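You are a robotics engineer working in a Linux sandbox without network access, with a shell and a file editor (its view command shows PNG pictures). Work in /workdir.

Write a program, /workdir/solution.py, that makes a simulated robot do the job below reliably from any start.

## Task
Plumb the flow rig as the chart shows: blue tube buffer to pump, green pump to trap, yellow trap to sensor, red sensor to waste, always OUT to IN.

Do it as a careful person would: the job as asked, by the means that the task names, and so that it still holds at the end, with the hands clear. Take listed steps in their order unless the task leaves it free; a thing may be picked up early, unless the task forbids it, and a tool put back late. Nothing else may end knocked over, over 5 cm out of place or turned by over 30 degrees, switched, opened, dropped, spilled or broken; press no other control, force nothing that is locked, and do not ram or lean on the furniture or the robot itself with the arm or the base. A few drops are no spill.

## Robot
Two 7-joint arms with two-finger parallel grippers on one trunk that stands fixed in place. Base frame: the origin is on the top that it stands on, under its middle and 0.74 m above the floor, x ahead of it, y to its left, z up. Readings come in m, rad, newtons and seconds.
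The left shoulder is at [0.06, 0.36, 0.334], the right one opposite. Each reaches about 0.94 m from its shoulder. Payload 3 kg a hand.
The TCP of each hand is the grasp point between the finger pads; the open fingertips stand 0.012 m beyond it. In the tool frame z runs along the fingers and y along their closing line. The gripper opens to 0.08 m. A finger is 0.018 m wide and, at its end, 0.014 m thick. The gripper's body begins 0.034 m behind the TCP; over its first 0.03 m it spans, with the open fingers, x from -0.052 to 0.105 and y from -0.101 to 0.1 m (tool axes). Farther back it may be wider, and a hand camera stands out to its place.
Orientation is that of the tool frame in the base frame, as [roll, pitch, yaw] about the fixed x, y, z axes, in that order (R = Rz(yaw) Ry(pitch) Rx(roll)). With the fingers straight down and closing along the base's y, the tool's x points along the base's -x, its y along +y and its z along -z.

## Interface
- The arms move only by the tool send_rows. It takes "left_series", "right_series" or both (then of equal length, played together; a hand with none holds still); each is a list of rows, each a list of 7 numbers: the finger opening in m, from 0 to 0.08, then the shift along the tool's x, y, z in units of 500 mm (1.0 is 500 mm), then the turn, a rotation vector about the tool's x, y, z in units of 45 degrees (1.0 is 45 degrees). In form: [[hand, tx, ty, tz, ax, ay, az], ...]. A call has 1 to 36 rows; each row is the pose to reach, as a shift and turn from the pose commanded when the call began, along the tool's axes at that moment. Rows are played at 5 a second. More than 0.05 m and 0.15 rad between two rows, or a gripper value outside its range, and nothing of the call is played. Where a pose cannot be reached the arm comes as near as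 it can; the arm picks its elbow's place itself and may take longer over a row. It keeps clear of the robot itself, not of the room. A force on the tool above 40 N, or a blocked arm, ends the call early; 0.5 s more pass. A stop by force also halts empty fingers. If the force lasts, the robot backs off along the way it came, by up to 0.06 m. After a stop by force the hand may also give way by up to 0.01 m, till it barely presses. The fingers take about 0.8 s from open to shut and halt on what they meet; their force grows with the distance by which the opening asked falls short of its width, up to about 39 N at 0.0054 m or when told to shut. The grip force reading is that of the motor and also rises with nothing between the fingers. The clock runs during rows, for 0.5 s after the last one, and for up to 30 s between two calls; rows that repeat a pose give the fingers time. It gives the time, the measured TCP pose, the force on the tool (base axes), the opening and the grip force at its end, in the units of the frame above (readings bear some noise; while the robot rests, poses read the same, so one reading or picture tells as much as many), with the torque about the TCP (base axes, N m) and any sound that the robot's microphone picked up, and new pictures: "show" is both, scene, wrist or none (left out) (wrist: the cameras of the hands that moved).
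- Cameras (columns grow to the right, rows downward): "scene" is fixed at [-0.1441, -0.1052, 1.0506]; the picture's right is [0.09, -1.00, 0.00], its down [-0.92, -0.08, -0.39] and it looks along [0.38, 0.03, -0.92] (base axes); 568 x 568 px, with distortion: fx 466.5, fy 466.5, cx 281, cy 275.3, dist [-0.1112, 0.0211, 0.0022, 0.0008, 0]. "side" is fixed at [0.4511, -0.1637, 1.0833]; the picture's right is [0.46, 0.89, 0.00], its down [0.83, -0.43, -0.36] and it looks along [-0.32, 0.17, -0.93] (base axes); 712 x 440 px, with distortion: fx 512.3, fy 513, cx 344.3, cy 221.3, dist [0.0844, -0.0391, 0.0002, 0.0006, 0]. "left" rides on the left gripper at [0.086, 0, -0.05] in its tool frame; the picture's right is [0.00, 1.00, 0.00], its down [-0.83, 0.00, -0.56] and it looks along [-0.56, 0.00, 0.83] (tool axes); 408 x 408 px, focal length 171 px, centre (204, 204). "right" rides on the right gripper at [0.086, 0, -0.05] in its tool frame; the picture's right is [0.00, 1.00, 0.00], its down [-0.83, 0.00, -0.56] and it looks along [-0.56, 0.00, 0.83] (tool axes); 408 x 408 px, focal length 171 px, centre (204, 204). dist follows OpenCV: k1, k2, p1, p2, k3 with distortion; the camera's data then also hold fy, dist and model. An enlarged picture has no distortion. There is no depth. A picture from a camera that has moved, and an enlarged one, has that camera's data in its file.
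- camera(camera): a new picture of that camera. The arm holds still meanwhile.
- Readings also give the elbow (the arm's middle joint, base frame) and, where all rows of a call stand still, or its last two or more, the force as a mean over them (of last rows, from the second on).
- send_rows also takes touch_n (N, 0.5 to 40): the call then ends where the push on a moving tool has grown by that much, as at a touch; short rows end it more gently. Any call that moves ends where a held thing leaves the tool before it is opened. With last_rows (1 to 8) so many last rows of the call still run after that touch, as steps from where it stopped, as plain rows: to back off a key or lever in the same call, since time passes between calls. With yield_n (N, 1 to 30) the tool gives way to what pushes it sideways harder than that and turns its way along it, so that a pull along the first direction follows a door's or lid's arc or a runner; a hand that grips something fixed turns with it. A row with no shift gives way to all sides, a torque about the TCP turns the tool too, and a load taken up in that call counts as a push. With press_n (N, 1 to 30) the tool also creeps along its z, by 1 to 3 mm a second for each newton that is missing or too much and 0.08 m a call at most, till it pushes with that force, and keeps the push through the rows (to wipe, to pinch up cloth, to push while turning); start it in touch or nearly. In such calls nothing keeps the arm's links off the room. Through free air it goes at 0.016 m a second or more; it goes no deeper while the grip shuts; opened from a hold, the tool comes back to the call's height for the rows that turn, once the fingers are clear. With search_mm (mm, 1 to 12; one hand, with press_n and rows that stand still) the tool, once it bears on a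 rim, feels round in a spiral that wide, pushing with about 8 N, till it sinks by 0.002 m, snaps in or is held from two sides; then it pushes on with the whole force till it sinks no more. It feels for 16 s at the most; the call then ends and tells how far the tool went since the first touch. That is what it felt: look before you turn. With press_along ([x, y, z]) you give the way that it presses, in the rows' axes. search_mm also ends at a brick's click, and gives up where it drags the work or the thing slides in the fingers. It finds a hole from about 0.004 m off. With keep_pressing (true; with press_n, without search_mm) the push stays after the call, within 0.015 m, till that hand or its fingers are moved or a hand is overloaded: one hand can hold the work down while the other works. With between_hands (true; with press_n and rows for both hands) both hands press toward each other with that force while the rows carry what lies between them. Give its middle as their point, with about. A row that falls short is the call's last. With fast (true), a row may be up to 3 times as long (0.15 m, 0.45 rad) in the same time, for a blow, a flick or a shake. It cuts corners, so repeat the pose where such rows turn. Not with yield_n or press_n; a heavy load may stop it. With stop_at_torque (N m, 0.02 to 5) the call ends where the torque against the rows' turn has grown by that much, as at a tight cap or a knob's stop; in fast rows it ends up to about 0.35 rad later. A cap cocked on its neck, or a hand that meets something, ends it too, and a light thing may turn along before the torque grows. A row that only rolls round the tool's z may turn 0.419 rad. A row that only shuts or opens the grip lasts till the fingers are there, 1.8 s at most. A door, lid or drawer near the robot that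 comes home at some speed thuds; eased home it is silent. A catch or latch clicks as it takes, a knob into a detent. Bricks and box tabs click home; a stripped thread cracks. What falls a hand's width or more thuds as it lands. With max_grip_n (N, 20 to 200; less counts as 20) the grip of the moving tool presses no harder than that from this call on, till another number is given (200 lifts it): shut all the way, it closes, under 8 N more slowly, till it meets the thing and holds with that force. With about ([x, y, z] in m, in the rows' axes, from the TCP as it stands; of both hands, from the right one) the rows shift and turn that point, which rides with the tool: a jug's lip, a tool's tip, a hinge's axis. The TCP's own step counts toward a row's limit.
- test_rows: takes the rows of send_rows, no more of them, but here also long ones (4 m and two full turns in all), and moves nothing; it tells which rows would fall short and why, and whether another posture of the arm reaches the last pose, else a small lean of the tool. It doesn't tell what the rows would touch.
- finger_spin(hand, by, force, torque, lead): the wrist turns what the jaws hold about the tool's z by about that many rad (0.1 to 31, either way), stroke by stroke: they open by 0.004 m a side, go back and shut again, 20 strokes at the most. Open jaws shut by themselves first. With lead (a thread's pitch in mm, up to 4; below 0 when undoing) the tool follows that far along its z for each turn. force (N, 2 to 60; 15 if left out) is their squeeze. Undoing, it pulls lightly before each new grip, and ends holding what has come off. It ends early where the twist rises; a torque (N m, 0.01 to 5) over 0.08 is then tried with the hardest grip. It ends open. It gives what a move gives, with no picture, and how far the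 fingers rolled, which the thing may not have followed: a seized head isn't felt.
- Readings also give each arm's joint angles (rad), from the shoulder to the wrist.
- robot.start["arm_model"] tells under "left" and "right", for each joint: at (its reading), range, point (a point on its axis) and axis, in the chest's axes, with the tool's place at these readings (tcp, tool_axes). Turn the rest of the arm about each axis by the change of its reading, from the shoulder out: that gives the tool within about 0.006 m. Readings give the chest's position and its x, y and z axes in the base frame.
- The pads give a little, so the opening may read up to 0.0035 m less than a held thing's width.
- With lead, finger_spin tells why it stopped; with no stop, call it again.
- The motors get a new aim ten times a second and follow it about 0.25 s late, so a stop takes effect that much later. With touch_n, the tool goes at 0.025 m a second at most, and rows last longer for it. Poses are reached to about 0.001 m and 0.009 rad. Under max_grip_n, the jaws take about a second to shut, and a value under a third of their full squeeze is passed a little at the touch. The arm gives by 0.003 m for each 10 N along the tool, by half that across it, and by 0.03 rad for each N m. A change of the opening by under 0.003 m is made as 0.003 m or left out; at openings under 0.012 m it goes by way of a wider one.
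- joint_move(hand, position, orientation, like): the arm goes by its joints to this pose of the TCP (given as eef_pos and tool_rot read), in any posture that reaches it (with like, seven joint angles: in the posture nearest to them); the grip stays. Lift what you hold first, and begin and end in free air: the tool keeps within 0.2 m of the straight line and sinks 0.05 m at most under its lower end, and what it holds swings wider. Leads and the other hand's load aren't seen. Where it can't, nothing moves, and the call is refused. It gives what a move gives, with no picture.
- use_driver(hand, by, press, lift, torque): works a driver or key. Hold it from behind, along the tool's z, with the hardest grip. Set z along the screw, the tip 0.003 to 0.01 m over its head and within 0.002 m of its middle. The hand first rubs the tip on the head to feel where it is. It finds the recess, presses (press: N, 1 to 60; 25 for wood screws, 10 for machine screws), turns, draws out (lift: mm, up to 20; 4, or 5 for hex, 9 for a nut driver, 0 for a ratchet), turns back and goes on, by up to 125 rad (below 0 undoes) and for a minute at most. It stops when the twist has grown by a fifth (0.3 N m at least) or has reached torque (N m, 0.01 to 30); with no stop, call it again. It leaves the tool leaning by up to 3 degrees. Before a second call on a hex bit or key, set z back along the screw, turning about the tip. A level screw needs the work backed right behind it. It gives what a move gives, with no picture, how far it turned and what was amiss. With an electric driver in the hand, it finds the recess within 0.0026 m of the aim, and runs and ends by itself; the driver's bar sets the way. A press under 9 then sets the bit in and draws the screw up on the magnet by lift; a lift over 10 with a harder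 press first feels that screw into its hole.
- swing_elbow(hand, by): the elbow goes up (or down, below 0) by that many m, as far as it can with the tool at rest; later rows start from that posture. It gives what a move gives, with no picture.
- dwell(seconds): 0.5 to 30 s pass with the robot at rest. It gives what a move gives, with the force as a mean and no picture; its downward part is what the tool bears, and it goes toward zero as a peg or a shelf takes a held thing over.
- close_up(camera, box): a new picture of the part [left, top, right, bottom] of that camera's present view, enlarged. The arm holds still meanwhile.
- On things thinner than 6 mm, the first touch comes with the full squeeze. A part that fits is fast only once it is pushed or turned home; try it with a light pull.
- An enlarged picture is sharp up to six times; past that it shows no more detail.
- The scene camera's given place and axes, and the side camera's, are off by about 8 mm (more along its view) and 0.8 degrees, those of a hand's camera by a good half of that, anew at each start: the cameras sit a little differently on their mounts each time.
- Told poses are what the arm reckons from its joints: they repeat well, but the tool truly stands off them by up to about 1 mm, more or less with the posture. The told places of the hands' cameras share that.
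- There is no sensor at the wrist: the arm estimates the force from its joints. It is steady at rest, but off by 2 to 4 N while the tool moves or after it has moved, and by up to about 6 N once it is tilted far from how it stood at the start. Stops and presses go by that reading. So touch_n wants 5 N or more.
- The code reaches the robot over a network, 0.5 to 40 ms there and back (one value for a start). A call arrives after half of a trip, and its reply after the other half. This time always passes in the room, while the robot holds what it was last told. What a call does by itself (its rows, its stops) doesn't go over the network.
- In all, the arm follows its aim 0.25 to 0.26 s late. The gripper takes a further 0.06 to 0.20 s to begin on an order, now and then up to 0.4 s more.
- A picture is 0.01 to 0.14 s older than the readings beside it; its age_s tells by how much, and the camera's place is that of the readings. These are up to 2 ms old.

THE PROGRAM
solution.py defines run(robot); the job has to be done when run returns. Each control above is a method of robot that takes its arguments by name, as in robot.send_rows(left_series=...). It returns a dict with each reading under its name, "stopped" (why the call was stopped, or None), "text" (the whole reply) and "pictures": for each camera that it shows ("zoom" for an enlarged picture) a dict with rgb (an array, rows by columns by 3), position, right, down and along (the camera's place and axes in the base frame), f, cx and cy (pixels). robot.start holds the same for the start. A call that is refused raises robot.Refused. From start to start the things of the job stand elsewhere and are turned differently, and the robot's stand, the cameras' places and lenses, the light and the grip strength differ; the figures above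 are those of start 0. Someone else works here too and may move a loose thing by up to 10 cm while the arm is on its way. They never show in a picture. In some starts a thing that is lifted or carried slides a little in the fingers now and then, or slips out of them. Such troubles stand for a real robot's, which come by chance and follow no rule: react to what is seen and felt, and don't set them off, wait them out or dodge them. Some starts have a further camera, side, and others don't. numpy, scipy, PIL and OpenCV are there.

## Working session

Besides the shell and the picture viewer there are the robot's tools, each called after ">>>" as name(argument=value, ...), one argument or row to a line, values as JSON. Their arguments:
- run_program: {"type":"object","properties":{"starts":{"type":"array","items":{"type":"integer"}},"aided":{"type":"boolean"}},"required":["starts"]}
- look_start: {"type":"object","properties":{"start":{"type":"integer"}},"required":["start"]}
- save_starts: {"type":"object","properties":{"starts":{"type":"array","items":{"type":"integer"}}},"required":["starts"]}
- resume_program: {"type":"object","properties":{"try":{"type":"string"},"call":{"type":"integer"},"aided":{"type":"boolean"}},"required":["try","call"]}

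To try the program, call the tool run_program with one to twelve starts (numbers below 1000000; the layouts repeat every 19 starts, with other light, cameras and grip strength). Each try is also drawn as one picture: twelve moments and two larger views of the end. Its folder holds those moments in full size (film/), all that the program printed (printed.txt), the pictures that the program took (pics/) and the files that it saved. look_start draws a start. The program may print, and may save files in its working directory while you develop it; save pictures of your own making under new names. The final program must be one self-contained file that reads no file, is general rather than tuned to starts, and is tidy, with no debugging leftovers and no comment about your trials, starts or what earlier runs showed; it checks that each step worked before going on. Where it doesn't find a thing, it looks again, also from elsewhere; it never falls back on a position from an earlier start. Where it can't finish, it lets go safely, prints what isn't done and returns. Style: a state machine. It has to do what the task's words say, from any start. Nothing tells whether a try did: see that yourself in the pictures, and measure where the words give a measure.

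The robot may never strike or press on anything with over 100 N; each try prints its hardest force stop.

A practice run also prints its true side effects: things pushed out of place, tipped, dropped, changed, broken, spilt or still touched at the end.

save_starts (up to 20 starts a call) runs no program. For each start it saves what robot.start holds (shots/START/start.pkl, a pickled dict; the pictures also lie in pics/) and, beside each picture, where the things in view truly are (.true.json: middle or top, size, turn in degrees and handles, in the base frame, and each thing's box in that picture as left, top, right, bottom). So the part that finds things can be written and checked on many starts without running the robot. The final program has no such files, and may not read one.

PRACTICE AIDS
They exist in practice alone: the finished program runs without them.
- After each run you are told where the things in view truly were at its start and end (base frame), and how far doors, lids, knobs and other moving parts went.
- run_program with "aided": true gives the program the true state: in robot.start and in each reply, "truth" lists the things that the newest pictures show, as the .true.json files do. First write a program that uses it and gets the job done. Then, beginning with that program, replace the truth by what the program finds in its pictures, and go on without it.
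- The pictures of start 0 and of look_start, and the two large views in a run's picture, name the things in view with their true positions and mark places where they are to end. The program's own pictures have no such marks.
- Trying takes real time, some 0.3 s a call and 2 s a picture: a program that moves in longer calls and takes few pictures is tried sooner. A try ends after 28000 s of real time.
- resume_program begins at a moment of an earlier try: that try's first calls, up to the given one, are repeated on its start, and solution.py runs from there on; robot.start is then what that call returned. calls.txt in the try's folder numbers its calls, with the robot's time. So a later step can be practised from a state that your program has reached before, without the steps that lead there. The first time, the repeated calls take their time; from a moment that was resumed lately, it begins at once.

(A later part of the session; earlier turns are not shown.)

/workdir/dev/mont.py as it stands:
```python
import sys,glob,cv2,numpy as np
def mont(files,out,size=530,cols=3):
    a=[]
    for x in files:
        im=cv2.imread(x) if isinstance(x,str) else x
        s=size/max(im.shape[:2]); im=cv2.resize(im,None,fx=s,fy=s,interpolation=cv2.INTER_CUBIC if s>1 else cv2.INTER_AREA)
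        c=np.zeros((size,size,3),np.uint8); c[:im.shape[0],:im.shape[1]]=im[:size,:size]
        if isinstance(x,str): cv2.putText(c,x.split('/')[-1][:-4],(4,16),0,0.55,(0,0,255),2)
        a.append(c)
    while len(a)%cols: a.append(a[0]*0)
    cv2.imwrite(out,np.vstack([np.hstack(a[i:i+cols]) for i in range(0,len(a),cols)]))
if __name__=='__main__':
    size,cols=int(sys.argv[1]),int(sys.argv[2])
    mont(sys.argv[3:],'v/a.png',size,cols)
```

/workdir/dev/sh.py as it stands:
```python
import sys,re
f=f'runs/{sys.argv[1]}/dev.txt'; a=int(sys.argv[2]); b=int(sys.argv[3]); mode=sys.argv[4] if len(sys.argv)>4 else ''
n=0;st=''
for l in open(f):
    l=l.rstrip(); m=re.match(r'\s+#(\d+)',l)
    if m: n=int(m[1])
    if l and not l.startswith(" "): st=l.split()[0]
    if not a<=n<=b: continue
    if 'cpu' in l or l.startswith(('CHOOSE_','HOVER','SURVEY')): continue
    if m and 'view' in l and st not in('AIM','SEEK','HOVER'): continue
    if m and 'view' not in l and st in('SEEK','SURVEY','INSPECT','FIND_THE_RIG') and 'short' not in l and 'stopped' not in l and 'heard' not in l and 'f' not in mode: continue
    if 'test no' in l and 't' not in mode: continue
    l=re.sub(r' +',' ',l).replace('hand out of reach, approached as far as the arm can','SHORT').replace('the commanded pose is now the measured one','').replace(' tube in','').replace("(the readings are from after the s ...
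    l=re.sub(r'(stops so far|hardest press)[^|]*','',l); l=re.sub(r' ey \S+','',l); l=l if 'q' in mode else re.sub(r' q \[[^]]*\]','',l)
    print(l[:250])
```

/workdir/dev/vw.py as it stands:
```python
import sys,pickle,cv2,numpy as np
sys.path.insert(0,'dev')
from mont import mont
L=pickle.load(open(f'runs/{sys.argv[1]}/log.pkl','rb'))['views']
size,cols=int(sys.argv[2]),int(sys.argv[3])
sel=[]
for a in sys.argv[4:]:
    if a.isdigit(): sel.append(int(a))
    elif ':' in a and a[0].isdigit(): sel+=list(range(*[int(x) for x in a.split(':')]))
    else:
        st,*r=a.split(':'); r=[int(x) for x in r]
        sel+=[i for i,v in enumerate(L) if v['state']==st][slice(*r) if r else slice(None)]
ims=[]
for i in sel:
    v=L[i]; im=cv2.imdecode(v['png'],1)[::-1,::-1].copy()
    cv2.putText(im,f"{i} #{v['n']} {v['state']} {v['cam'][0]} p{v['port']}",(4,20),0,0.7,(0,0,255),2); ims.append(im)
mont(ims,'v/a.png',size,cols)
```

```bash
cd /workdir && python3 dev/sum.py 037_start11 0 380 | cut -c1-260; python3 dev/vw.py 037_start11 400 4 10 11 12 14 15 58 59 60 94 95 97 98
```

```text
#40 y:TRAPO r v11 c(166,233,6 h36 p0 q94) c(194,194,7 h37 p-3 q93) G(y37 t13 s-7 $1.3 plug) w12.0 STOW
#74 r:WASTI l v16
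#86 r:WASTI l v20
#98 r:WASTI l v24
#114 b:BUFFO r v28 c(161,-63,7 h26 p-3 q94) c(140,-18,6 h26 p0 q94) G(y26 t-15 s-7 $1.8) w11.7 L(212,105,18 y-0 t-5)->220,105
#136 b:BUFFO r v32 c(222,104,6 h4 p0 q94) G(y4 t26 s-7 $0.3 plug) w11.7 aim36 P <snap@158>
#164 b:PUMPI r v38 c(181,14,6 h-66 p0 q92) G(y-36 t13 s-7 $1.1 plug) w11.7 aim42 P <snap@194>
#207 g:TRAPI l v44 c(229,-178,6 h-20 p0 q91) c(246,-131,6 h-20 p0 q91) G(y-20 t26 s-11 $1.9 plug) w11.4 L(196,-30,22 y-0 t16)->205,-30
#242 g:TRAPI r v49 c(209,-30,6 h13 p0 q94) G(y13 t13 s-7 $0.0 plug) w11.6 aim53 P <snap@266>
#272 g:PUMPO r v55 c(196,-63,6 h-60 p0 q91) G(y-20 t18 s-7 $1.8 plug) w11.8 aim59 P <snap@296>
#309 y:TRAPO r v61 c(556,-447,6 h-32 p0 q89) c(406,-505,12 h-87 p-34 q89) G(y-32 t7 s-11 $0.7 plug) w11.6 FETCH aim65 P <snap@338>
#348 y:SENSI l v67 c(204,-144,11 h-59 p-31 q89) G(y-29 t-0 s-7 $1.1 plug) w12.0 aim71 P <snap@372>
```

View /workdir/v/a.png

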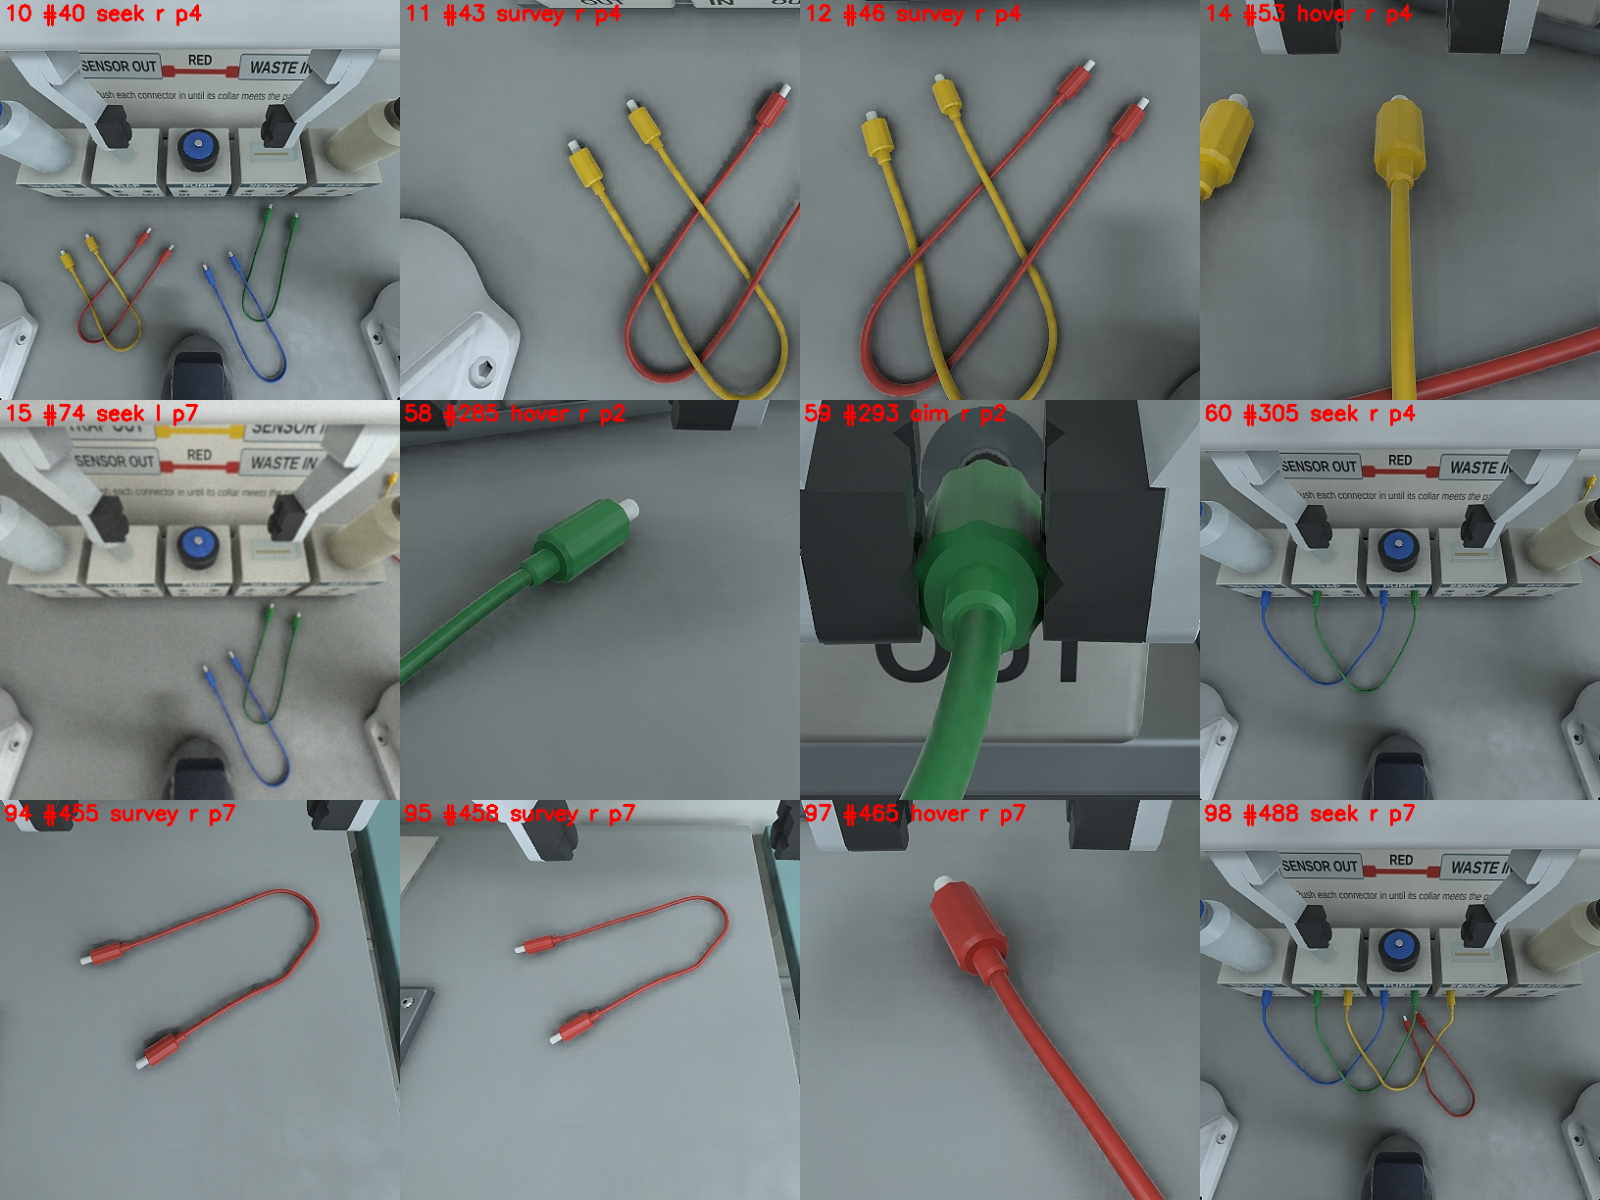

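>>> run_program(
  starts=[4,7,8,12,13,15,17,18],
  aided=true,
)

```text
start 4: the program ran to its end; ended at 820 s after 540 calls; force stops 0; side effects: none; picture: runs/038_start4/film.png
truly, at the start (base frame, m): yellow tube middle [0.156, 0.175, 0.003]; yellow connector middle [0.259, 0.204, 0.007], turned -88.0 degrees; yellow connector middle [0.261, 0.154, 0.007], turned -88.0 degrees; red tube middle [0.122, -0.02, 0.003]; red connector middle [0.193, 0.059, 0.007], turned -55.0 degrees; red connector middle [0.221, 0.018, 0.007], turned -55.0 degrees; blue tube middle [0.071, -0.113, 0.003]; blue connector middle [0.17, -0.073, 0.007], turned -81.0 degrees; blue connector middle [0.177, -0.122, 0.007], turned -81.0 degrees; green tube middle [0.066, -0.188, 0.003]; green connector middle [0.17, -0.166, 0.007], turned -92.0 degrees; green connector middle [0.169, -0.216, 0.007], turned -92.0 degrees; plumbing chart middle [0.52, 0.038, 0.133], turned -90.0 degrees
truly, at the end (base frame, m): yellow tube middle [0.231, -0.04, 0.05]; yellow connector middle [0.269, 0.086, 0.047], turned -88.0 degrees; yellow connector middle [0.268, -0.086, 0.047], turned -90.0 degrees; red tube middle [0.171, -0.184, 0.022]; red connector middle [0.269, -0.138, 0.047], turned -90.0 degrees; red connector middle [0.269, -0.224, 0.047], turned -90.0 degrees; blue tube middle [0.18, 0.125, 0.025]; blue connector middle [0.269, 0.224, 0.047], turned -90.0 degrees; blue connector middle [0.269, 0.026, 0.047], turned -90.0 degrees; green tube middle [0.175, 0.055, 0.025]; green connector middle [0.269, 0.138, 0.047], turned -89.0 degrees; green connector middle [0.269, -0.026, 0.047], turned -90.0 degrees
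All four tubes are plugged in.
0:svtLvtP 1:svtP 2:svtP 3:svtLsvtP 4:svtSsvtFP 5:svtLsvtP 6:svtPPLvtPIRI 7:svtSsvtFPR

start 7: the program ran to its end; ended at 697 s after 468 calls; force stops 0; side effects: none; picture: runs/038_start7/film.png
truly, at the start (base frame, m): yellow tube middle [0.083, 0.178, 0.003]; yellow connector middle [0.189, 0.176, 0.007], turned -105.0 degrees; yellow connector middle [0.177, 0.128, 0.007], turned -105.0 degrees; red tube middle [0.061, 0.094, 0.003]; red connector middle [0.167, 0.081, 0.007], turned -110.0 degrees; red connector middle [0.149, 0.035, 0.007], turned -111.0 degrees; blue tube middle [0.135, 0.02, 0.003]; blue connector middle [0.239, 0.041, 0.007], turned -92.0 degrees; blue connector middle [0.237, -0.009, 0.007], turned -92.0 degrees; green tube middle [0.131, -0.12, 0.003]; green connector middle [0.228, -0.165, 0.007], turned -128.0 degrees; green connector middle [0.197, -0.204, 0.007], turned -128.0 degrees; plumbing chart middle [0.513, 0.035, 0.133], turned -92.0 degrees
truly, at the end (base frame, m): yellow tube middle [0.176, 0.004, 0.025]; yellow connector middle [0.269, 0.086, 0.047], turned -90.0 degrees; yellow connector middle [0.269, -0.086, 0.047], turned -90.0 degrees; red tube middle [0.17, -0.185, 0.023]; red connector middle [0.269, -0.138, 0.047], turned -90.0 degrees; red connector middle [0.269, -0.224, 0.047], turned -90.0 degrees; blue tube middle [0.18, 0.125, 0.024]; blue connector middle [0.269, 0.224, 0.047], turned -90.0 degrees; blue connector middle [0.269, 0.026, 0.047], turned -90.0 degrees; green tube middle [0.175, 0.056, 0.025]; green connector middle [0.269, 0.138, 0.047], turned -89.0 degrees; green connector middle [0.269, -0.026, 0.047], turned -90.0 degrees
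All four tubes are plugged in.
0:svtP 1:svtP 2:svtP 3:svtLsvtP 4:svtSsvtFP 5:svtP 6:svtPI 7:svtSsvtFLvtP

start 8: the program ran to its end; ended at 702 s after 465 calls; force stops 0; side effects: none; picture: runs/038_start8/film.png
truly, at the start (base frame, m): yellow tube middle [-0.003, 0.181, 0.003]; yellow connector middle [0.104, 0.18, 0.007], turned -104.0 degrees; yellow connector middle [0.092, 0.131, 0.007], turned -104.0 degrees; red tube middle [0.118, 0.076, 0.003]; red connector middle [0.217, 0.116, 0.007], turned -82.0 degrees; red connector middle [0.225, 0.067, 0.007], turned -82.0 degrees; blue tube middle [0.156, 0.001, 0.003]; blue connector middle [0.262, -0.002, 0.007], turned -105.0 degrees; blue connector middle [0.249, -0.051, 0.007], turned -105.0 degrees; green tube middle [0.052, -0.141, 0.003]; green connector middle [0.159, -0.136, 0.007], turned -101.0 degrees; green connector middle [0.149, -0.185, 0.007], turned -101.0 degrees; plumbing chart middle [0.516, -0.032, 0.133], turned -93.0 degrees
truly, at the end (base frame, m): yellow tube middle [0.176, 0.003, 0.026]; yellow connector middle [0.268, 0.086, 0.048], turned -89.0 degrees; yellow connector middle [0.269, -0.086, 0.047], turned -91.0 degrees; red tube middle [0.171, -0.183, 0.023]; red connector middle [0.269, -0.138, 0.047], turned -90.0 degrees; red connector middle [0.269, -0.224, 0.047], turned -90.0 degrees; blue tube middle [0.18, 0.125, 0.025]; blue connector middle [0.269, 0.224, 0.047], turned -90.0 degrees; blue connector middle [0.269, 0.026, 0.047], turned -90.0 degrees; green tube middle [0.175, 0.056, 0.025]; green connector middle [0.269, 0.138, 0.047], turned -90.0 degrees; green connector middle [0.269, -0.026, 0.047], turned -90.0 degrees
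All four tubes are plugged in.
0:svtP 1:svtP 2:svtP 3:svtLsvtP 4:svtSsvtFP 5:svtP 6:svtLsvtPI 7:svtSsvtFP

start 12: the program ran to its end; ended at 764 s after 522 calls; force stops 0; side effects: none; picture: runs/038_start12/film.png
truly, at the start (base frame, m): yellow tube middle [0.109, 0.169, 0.003]; yellow connector middle [0.215, 0.185, 0.007], turned -95.0 degrees; yellow connector middle [0.21, 0.135, 0.007], turned -95.0 degrees; red tube middle [0.14, 0.003, 0.003]; red connector middle [0.217, 0.077, 0.007], turned -60.0 degrees; red connector middle [0.242, 0.033, 0.007], turned -60.0 degrees; blue tube middle [0.079, -0.122, 0.003]; blue connector middle [0.154, -0.046, 0.007], turned -58.0 degrees; blue connector middle [0.18, -0.088, 0.007], turned -58.0 degrees; green tube middle [0.135, -0.218, 0.003]; green connector middle [0.24, -0.234, 0.007], turned -112.0 degrees; green connector middle [0.221, -0.281, 0.007], turned -112.0 degrees; plumbing chart middle [0.514, 0.0, 0.133], turned -87.0 degrees
truly, at the end (base frame, m): yellow tube middle [0.176, 0.003, 0.025]; yellow connector middle [0.269, 0.086, 0.047], turned -90.0 degrees; yellow connector middle [0.269, -0.086, 0.047], turned -90.0 degrees; red tube middle [0.171, -0.182, 0.023]; red connector middle [0.269, -0.138, 0.047], turned -90.0 degrees; red connector middle [0.269, -0.224, 0.047], turned -90.0 degrees; blue tube middle [0.18, 0.124, 0.024]; blue connector middle [0.269, 0.224, 0.047], turned -90.0 degrees; blue connector middle [0.269, 0.026, 0.047], turned -90.0 degrees; green tube middle [0.175, 0.056, 0.025]; green connector middle [0.269, 0.138, 0.047], turned -90.0 degrees; green connector middle [0.269, -0.026, 0.047], turned -90.0 degrees
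All four tubes are plugged in.
0:svtLvtP 1:svtP 2:svtP 3:svtLsvtP 4:svtSsvtFP 5:svtLsvtP 6:svtLsvtPI 7:svtSsvtFP

start 13: the program ran to its end; ended at 700 s after 464 calls; force stops 0; side effects: none; picture: runs/038_start13/film.png
truly, at the start (base frame, m): yellow tube middle [0.151, 0.178, 0.003]; yellow connector middle [0.254, 0.206, 0.007], turned -88.0 degrees; yellow connector middle [0.255, 0.156, 0.007], turned -88.0 degrees; red tube middle [0.149, 0.007, 0.003]; red connector middle [0.229, 0.076, 0.007], turned -69.0 degrees; red connector middle [0.257, 0.026, 0.007], turned -66.0 degrees; blue tube middle [0.142, -0.011, 0.006]; blue connector middle [0.25, -0.016, 0.007], turned -104.0 degrees; blue connector middle [0.233, -0.063, 0.007], turned -105.0 degrees; green tube middle [0.084, -0.134, 0.003]; green connector middle [0.188, -0.158, 0.007], turned -117.0 degrees; green connector middle [0.166, -0.203, 0.007], turned -117.0 degrees; plumbing chart middle [0.528, -0.038, 0.133], turned -91.0 degrees
truly, at the end (base frame, m): yellow tube middle [0.176, 0.001, 0.026]; yellow connector middle [0.269, 0.086, 0.047], turned -90.0 degrees; yellow connector middle [0.269, -0.086, 0.047], turned -90.0 degrees; red tube middle [0.171, -0.181, 0.022]; red connector middle [0.269, -0.138, 0.047], turned -90.0 degrees; red connector middle [0.269, -0.224, 0.047], turned -90.0 degrees; blue tube middle [0.181, 0.126, 0.024]; blue connector middle [0.269, 0.224, 0.047], turned -90.0 degrees; blue connector middle [0.269, 0.026, 0.047], turned -90.0 degrees; green tube middle [0.175, 0.056, 0.025]; green connector middle [0.269, 0.138, 0.047], turned -90.0 degrees; green connector middle [0.269, -0.026, 0.047], turned -90.0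 degrees
All four tubes are plugged in.
0:svtP 1:svtP 2:svtP 3:svtLsvtP 4:svtSsvtFP 5:svtP 6:svtLsvtPI 7:svtSsvtFP

start 15: the program ran to its end; ended at 712 s after 451 calls; force stops 1, the hardest at 40 N; side effects: none; picture: runs/038_start15/film.png
truly, at the start (base frame, m): yellow tube middle [0.134, 0.146, 0.005]; yellow connector middle [0.229, 0.199, 0.007], turned -73.0 degrees; yellow connector middle [0.238, 0.149, 0.007], turned -74.0 degrees; red tube middle [0.099, 0.075, 0.004]; red connector middle [0.2, 0.053, 0.007], turned -118.0 degrees; red connector middle [0.185, 0.009, 0.007], turned -115.0 degrees; blue tube middle [0.121, -0.09, 0.003]; blue connector middle [0.228, -0.082, 0.007], turned -99.0 degrees; blue connector middle [0.22, -0.131, 0.007], turned -99.0 degrees; green tube middle [0.009, -0.2, 0.003]; green connector middle [0.097, -0.139, 0.007], turned -69.0 degrees; green connector middle [0.114, -0.186, 0.007], turned -69.0 degrees; plumbing chart middle [0.526, 0.012, 0.133], turned -89.0 degrees
truly, at the end (base frame, m): yellow tube middle [0.176, 0.001, 0.026]; yellow connector middle [0.269, 0.086, 0.047], turned -90.0 degrees; yellow connector middle [0.269, -0.086, 0.047], turned -90.0 degrees; red tube middle [0.171, -0.183, 0.023]; red connector middle [0.269, -0.138, 0.047], turned -90.0 degrees; red connector middle [0.268, -0.224, 0.048], turned -90.0 degrees; blue tube middle [0.18, 0.125, 0.024]; blue connector middle [0.269, 0.224, 0.047], turned -90.0 degrees; blue connector middle [0.269, 0.026, 0.047], turned -90.0 degrees; green tube middle [0.175, 0.056, 0.025]; green connector middle [0.269, 0.138, 0.047], turned -89.0 degrees; green connector middle [0.269, -0.026, 0.047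], turned -90.0 degrees
press: stopped in row 3 (left hand): the force on the tool passed its limit at 40 N (the readings are from after the stop); the commanded pose is now the measured one
All four tubes are plugged in.
0:svtP 1:svtP 2:svtP 3:svtLvtP 4:svtSsvtFP 5:svtP 6:svtLsvtPI 7:svtSsvtFP!

start 17: the program ran to its end; ended at 739 s after 509 calls; force stops 0; side effects: none; picture: runs/038_start17/film.png
truly, at the start (base frame, m): yellow tube middle [0.062, 0.147, 0.003]; yellow connector middle [0.135, 0.224, 0.007], turned -57.0 degrees; yellow connector middle [0.162, 0.182, 0.007], turned -57.0 degrees; red tube middle [0.157, 0.076, 0.003]; red connector middle [0.262, 0.062, 0.007], turned -111.0 degrees; red connector middle [0.244, 0.015, 0.007], turned -111.0 degrees; blue tube middle [0.154, -0.076, 0.003]; blue connector middle [0.25, -0.03, 0.007], turned -78.0 degrees; blue connector middle [0.26, -0.079, 0.007], turned -78.0 degrees; green tube middle [0.076, -0.188, 0.003]; green connector middle [0.162, -0.125, 0.007], turned -67.0 degrees; green connector middle [0.181, -0.171, 0.007], turned -67.0 degrees; plumbing chart middle [0.512, -0.054, 0.133], turned -90.0 degrees
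truly, at the end (base frame, m): yellow tube middle [0.178, 0.005, 0.023]; yellow connector middle [0.269, 0.086, 0.047], turned -90.0 degrees; yellow connector middle [0.269, -0.086, 0.047], turned -90.0 degrees; red tube middle [0.171, -0.182, 0.022]; red connector middle [0.269, -0.138, 0.047], turned -90.0 degrees; red connector middle [0.269, -0.224, 0.047], turned -90.0 degrees; blue tube middle [0.18, 0.125, 0.025]; blue connector middle [0.269, 0.224, 0.047], turned -90.0 degrees; blue connector middle [0.269, 0.026, 0.047], turned -90.0 degrees; green tube middle [0.175, 0.056, 0.025]; green connector middle [0.269, 0.138, 0.047], turned -90.0 degrees; green connector middle [0.269, -0.026, 0.047], turned -90.0 degrees
All four tubes are plugged in.
0:svtP 1:svtP 2:svtP 3:svtLsvtP 4:svtSsvtFLsvtP 5:svtP 6:svtLsvtPI 7:svtSsvtFP

start 18: the program ran to its end; ended at 972 s after 637 calls; force stops 0; side effects: none; picture: runs/038_start18/film.png
truly, at the start (base frame, m): yellow tube middle [0.019, 0.139, 0.003]; yellow connector middle [0.117, 0.181, 0.007], turned -80.0 degrees; yellow connector middle [0.125, 0.132, 0.007], turned -80.0 degrees; red tube middle [0.145, 0.04, 0.003]; red connector middle [0.222, 0.113, 0.007], turned -60.0 degrees; red connector middle [0.247, 0.07, 0.007], turned -60.0 degrees; blue tube middle [0.076, -0.116, 0.004]; blue connector middle [0.146, -0.036, 0.006], turned -55.0 degrees; blue connector middle [0.175, -0.077, 0.007], turned -55.0 degrees; green tube middle [0.107, -0.163, 0.004]; green connector middle [0.207, -0.201, 0.007], turned -124.0 degrees; green connector middle [0.179, -0.242, 0.007], turned -124.0 degrees; plumbing chart middle [0.517, -0.01, 0.133], turned -93.0 degrees
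truly, at the end (base frame, m): yellow tube middle [0.177, 0.005, 0.024]; yellow connector middle [0.269, 0.086, 0.047], turned -90.0 degrees; yellow connector middle [0.269, -0.086, 0.047], turned -90.0 degrees; red tube middle [0.171, -0.183, 0.022]; red connector middle [0.269, -0.138, 0.047], turned -89.0 degrees; red connector middle [0.269, -0.224, 0.047], turned -90.0 degrees; blue tube middle [0.18, 0.124, 0.023]; blue connector middle [0.269, 0.224, 0.047], turned -90.0 degrees; blue connector middle [0.269, 0.026, 0.047], turned -90.0 degrees; green tube middle [0.212, 0.054, 0.039]; green connector middle [0.269, 0.137, 0.047], turned 93.0 degrees; green connector middle [0.269, -0.026, 0.047], turned -91.0 degrees
All four tubes are plugged in.
0:svtLvtP 1:svtLsvtLvtP 2:svtLvtLsvtP 3:svtLvtLsvtP 4:svtSsvtFP 5:svtPRI 6:svtLsvtPI 7:svtSsvtFP
```

```bash
cd /workdir; python3 dev/sum.py 038_start4 | cut -c1-250; python3 dev/sum.py 038_start18 | cut -c1-250; python3 dev/sum.py 038_start15 | tail -4 | cut -c1-250; ls runs/038_start4/film
```

```text
#40 y:TRAPO r v11 c(261,204,6 h2 p0 q93) c(262,154,6 h2 p0 q92) G(y2 t26 s-11 $0.9 plug) w11.7 STOW
#74 r:WASTI l v16 c(193,60,6 h35 p0 q93) c(221,19,6 h35 p0 q91) G(y25 t13 s-7 $0.2) w11.7 STOW
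#112 b:BUFFO r v21 c(170,-72,6 h8 p0 q93) c(177,-121,7 h8 p-3 q93) G(y8 t7 s-7 $1.7) w11.7 L(213,75,17 y-0 t7)->220,75
#134 b:BUFFO r v25 c(222,75,6 h9 p0 q94) G(y9 t22 s-11 $0.6 plug) w11.7 aim29 P <snap@156>
#162 b:PUMPI r v31 c(193,74,6 h-50 p0 q91) G(y-30 t13 s-7 $0.7 plug) w11.7 aim35 P <snap@186>
#196 g:TRAPI l v37 c(170,-165,6 h-2 p0 q93) c(169,-215,6 h-1 p0 q93) G(y-2 t-0 s-7 $1.7) w11.7 L(198,-15,16 y-0 t-0)->205,-15
#228 g:TRAPI r v42 c(208,-15,6 h12 p0 q94) G(y12 t13 s-7 $0.0 plug) w11.7 aim46 P <snap@252>
#258 g:PUMPO r v48 c(172,-67,6 h-69 p0 q90) G(y-59 t13 s-7 $0.9 plug) w12.0 aim52 P <snap@282>
#295 y:TRAPO r v54 c(363,-528,7 h-88 p-3 q84) c(415,-506,10 h-102 p-19 q78) G(y-102 t7 s-7 $0.0 plug) w11.7 FETCH aim58 P <snap@324>
#337 y:SENSI l v60 c(252,-125,6 h-46 p0 q89) G(y-13 t13 s-61 $5.3) w2.9 L(148,-76,34 y0 t3)->206,-76
#365 y:SENSI l v65 c(196,-114,6 h-49 p0 q89) G(y-19 t13 s-7 $0.7 plug) w11.7 aim69 P <snap@389>
#399 r:WASTI l v71 c(311,511,6 h109 p0 q94) c(411,511,10 h90 p-22 q93) G(y90 t-0 s-7 $0.1 plug) w11.7 FETCH aim75 P <snap@430>
#436 r:SENSO l v77 c(207,-79,6 h45 p0 q87) G(y35 t13 s-11 $3.1 plug side0,-14) w11.7 aim81 P aim82 P aim83 None L(203,-135,28 y-0 t7)->205,-135
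#476 r:SENSO l v84 c(215,-117,6 h32 p0 q92) G(y32 t13 s-7 $0.1 plug) w11.7 aim88 P <snap@501> [INSPECT] [RESEAT] [RESEAT] [INSPECT] [FINISH]

#40 y:TRAPO r v11 c(118,182,6 h10 p0 q93) c(126,133,6 h10 p0 q92) G(y-20 t-28 s-7 $0.9) w12.0 STOW
#74 r:WASTI l v16 c(223,114,6 h30 p0 q94) c(248,70,6 h30 p0 q93) G(y20 t26 s-11 $0.5 plug) w11.6 STOW
#112 b:BUFFO r v21 c(147,-36,6 h35 p0 q91) c(176,-77,6 h34 p0 q91) G(y35 t-15 s-7 $1.8) w12.0 L(213,90,18 y0 t-5)->221,90
#134 b:BUFFO r v25 c(222,89,6 h28 p0 q93) G(y28 t26 s-7 $0.3 plug) w12.0 aim29 P <snap@156>
#162 b:PUMPI r v31 c(214,-69,6 h-68 p0 q92) G(y-35 t-28 s-113 $7.1) w3.2 L(132,119,18 y14 t-28)->197,82
#190 b:PUMPI r v36 c(242,96,6 h-11 p0 q93) G(y-11 t18 s-7 $6.0 plug) touch w11.6 L(197,165,19 y0 t18)->206,165
#214 b:PUMPI r v40 c(214,156,6 h-7 p0 q94) G(y-7 t18 s-7 $0.0 plug) w12.0 aim44 P <snap@239>
#248 g:TRAPI r v46 c(151,-8,7 h-85 p3 q90) c(223,41,6 h-20 p0 q79) G(y-85 t-28 s-11 $2.9) w12.0 L(194,120,18 y-0 t-20)->206,120
#272 g:TRAPI r v50 c(213,106,8 h6 p-11 q93) c(201,42,7 h-40 p-3 q81) G(y6 t13 s-7 $5.2 plug) w12.0 L(198,-31,19 y-0 t14)->206,-30
#304 g:TRAPI r v55 c(211,-32,8 h-19 p-7 q93) c(189,-68,6 h-54 p0 q90) G(y-44 t13 s-7 $0.6 plug) w12.0 aim59 P <snap@328>
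#337 g:PUMPO r v61 c(192,53,20 h-96 p-18 q94) G(y54 t26 s5 $6.8) w12.0 L(171,15,19 y120 t-1)->171,15
#361 g:PUMPO r v65 c(175,31,10 h-86 p-24 q93) G(y-66 t-0 s-7 $2.2 plug side-5,-2) w12.0 aim69 L(190,-30,19 y-0 t16)->206,-30
#400 g:PUMPO r v71 c(187,-28,10 h-56 p-19 q89) G(y-36 t7 s-7 $0.5 plug) w12.0 aim75 P <snap@424>
#437 y:TRAPO r v77 c(331,-518,6 h-106 p0 q94) c(415,-516,6 h-92 p0 q93) G(y-92 t13 s-7 $0.0 plug) w12.0 FETCH aim81 P <snap@466>
#476 y:SENSI l v83 c(205,-133,6 h-62 p0 q92) G(y-32 t7 s-7 $0.8 plug) w12.0 aim87 P <snap@500>
#510 r:WASTI l v89 c(358,530,7 h91 p-4 q94) c(415,510,10 h101 p-24 q93) G(y101 t-0 s-7 $0.1 plug) w12.0 FETCH aim93 P <snap@541>
#547 r:SENSO l v95 c(258,-121,6 h14 p0 q94) G(y13 t13 s-54 $4.5) w3.2 L(151,-134,19 y0 t13)->206,-135
#575 r:SENSO l v100 c(224,-100,6 h41 p0 q90) G(y31 t18 s-11 $0.5 plug) w12.0 aim104 P <snap@599> [INSPECT] [RESEAT] [INSPECT] [FINISH]
#310 y:SENSI l v55 c(210,-141,6 h-60 p0 q91) G(y-30 t13 s-7 $0.7 plug) w12.0 aim59 P <snap@334>
#344 r:WASTI l v61 c(396,529,6 h72 p0 q94) c(413,510,10 h95 p-20 q93) G(y95 t7 s-11 $0.2 plug) w11.6 FETCH aim65 P <snap@376> !the force on the tool passed its [RECOVER]
#384 r:SENSO l v67 c(256,-127,6 h15 p0 q93) G(y14 t13 s-53 $4.5) w3.2 L(151,-135,19 y0 t13)->205,-135
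#412 r:SENSO l v72 c(220,-104,6 h43 p0 q89) G(y33 t18 s-7 $0.6 plug) w11.6 aim76 P <snap@436> [INSPECT] [FINISH]
00_0s.png
01_38s.png
02_65s.png
03_106s.png
04_136s.png
05_191s.png
06_239s.png
07_347s.png
08_432s.png
09_613s.png
10_726s.png
11_820s.png
```

```bash
cd /workdir && python3 dev/vw.py 038_start4 400 4 59 60 64 65 70 76 77 81 82 83 inspect && cp v/a.png v/b.png && python3 dev/vw.py 038_start18 400 4 30 31 35 45 46 49 50 54 55 60 61 64 70 76 inspect:0:2; python3 dev/sh.py 038_start15 372 384 f | cut -c1-420
```

```text
 #372 view 65
 held (array([ 2.8, 0.1, -1. ]), 6) true (array([ 0.7, 0. , -0.4]), 5)
 #374 581.5 l p [ 0.2387 -0.2242 0.0573] [ 0. 25.3 0. ] F [-1.8, -1.0, -0.2] w 0.0116
PRESS red WASTE IN left
 #375 599.0 l P p [ 0.2548 -0.2235 0.0575] [ 0.5 25.1 -1.5] F [-7.7, -1.1, -0.3] w 0.0116 the left went: [0.0065, 0.0004, 0.0008]
 #376 603.0 l P p [ 0.267 -0.2236 0.0582] [ 0.2 23.6 -1.6] F [-28.6, 0.2, -1.0] w 0.012 heard: snap
 #377 604.5 l p [ 0.2669 -0.2236 0.0582] [ 0.3 23.6 -1.6] F [-1.2, -1.8, -0.2] w 0.032
 #378 605.6 l p [ 0.2672 -0.2221 0.0609] [ 0.7 23.3 -1.7] F [-0.1, -2.3, -1.7] w 0.032 | stopped in row 3 (left hand): the force on the tool passed its limit at 40 N ; 
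 SETBACK stopped in row 3 (left hand): the force on the tool passed its limit at 40 N ; 
RECOVER red WASTE IN left
 #379 606.6 l p [ 0.2672 -0.2221 0.0609] [ 0.7 23.4 -1.6] F [0.0, -2.3, -1.8] w 0.032 
 #380 607.9 l p [ 0.247 -0.2225 0.0807] [ 0.6 23.4 -1.6] F [0.7, -1.3, -0.7] w 0.032 
SEEK red SENSOR OUT left
 #382 620.0 l T p [0.2593 0.0005 0.2405] [ -0. -19.9 0. ] F [-0.6, -2.3, -0.9] w 0.0796 
 #383 621.2 l p [ 0.2601 -0.0004 0.2392] [ -0. -19.9 0. ] F [-1.3, -1.6, 1.0] w 0.0796 
 #384 view 66
 target [ 0.2559 -0.1272 0.0064]
```

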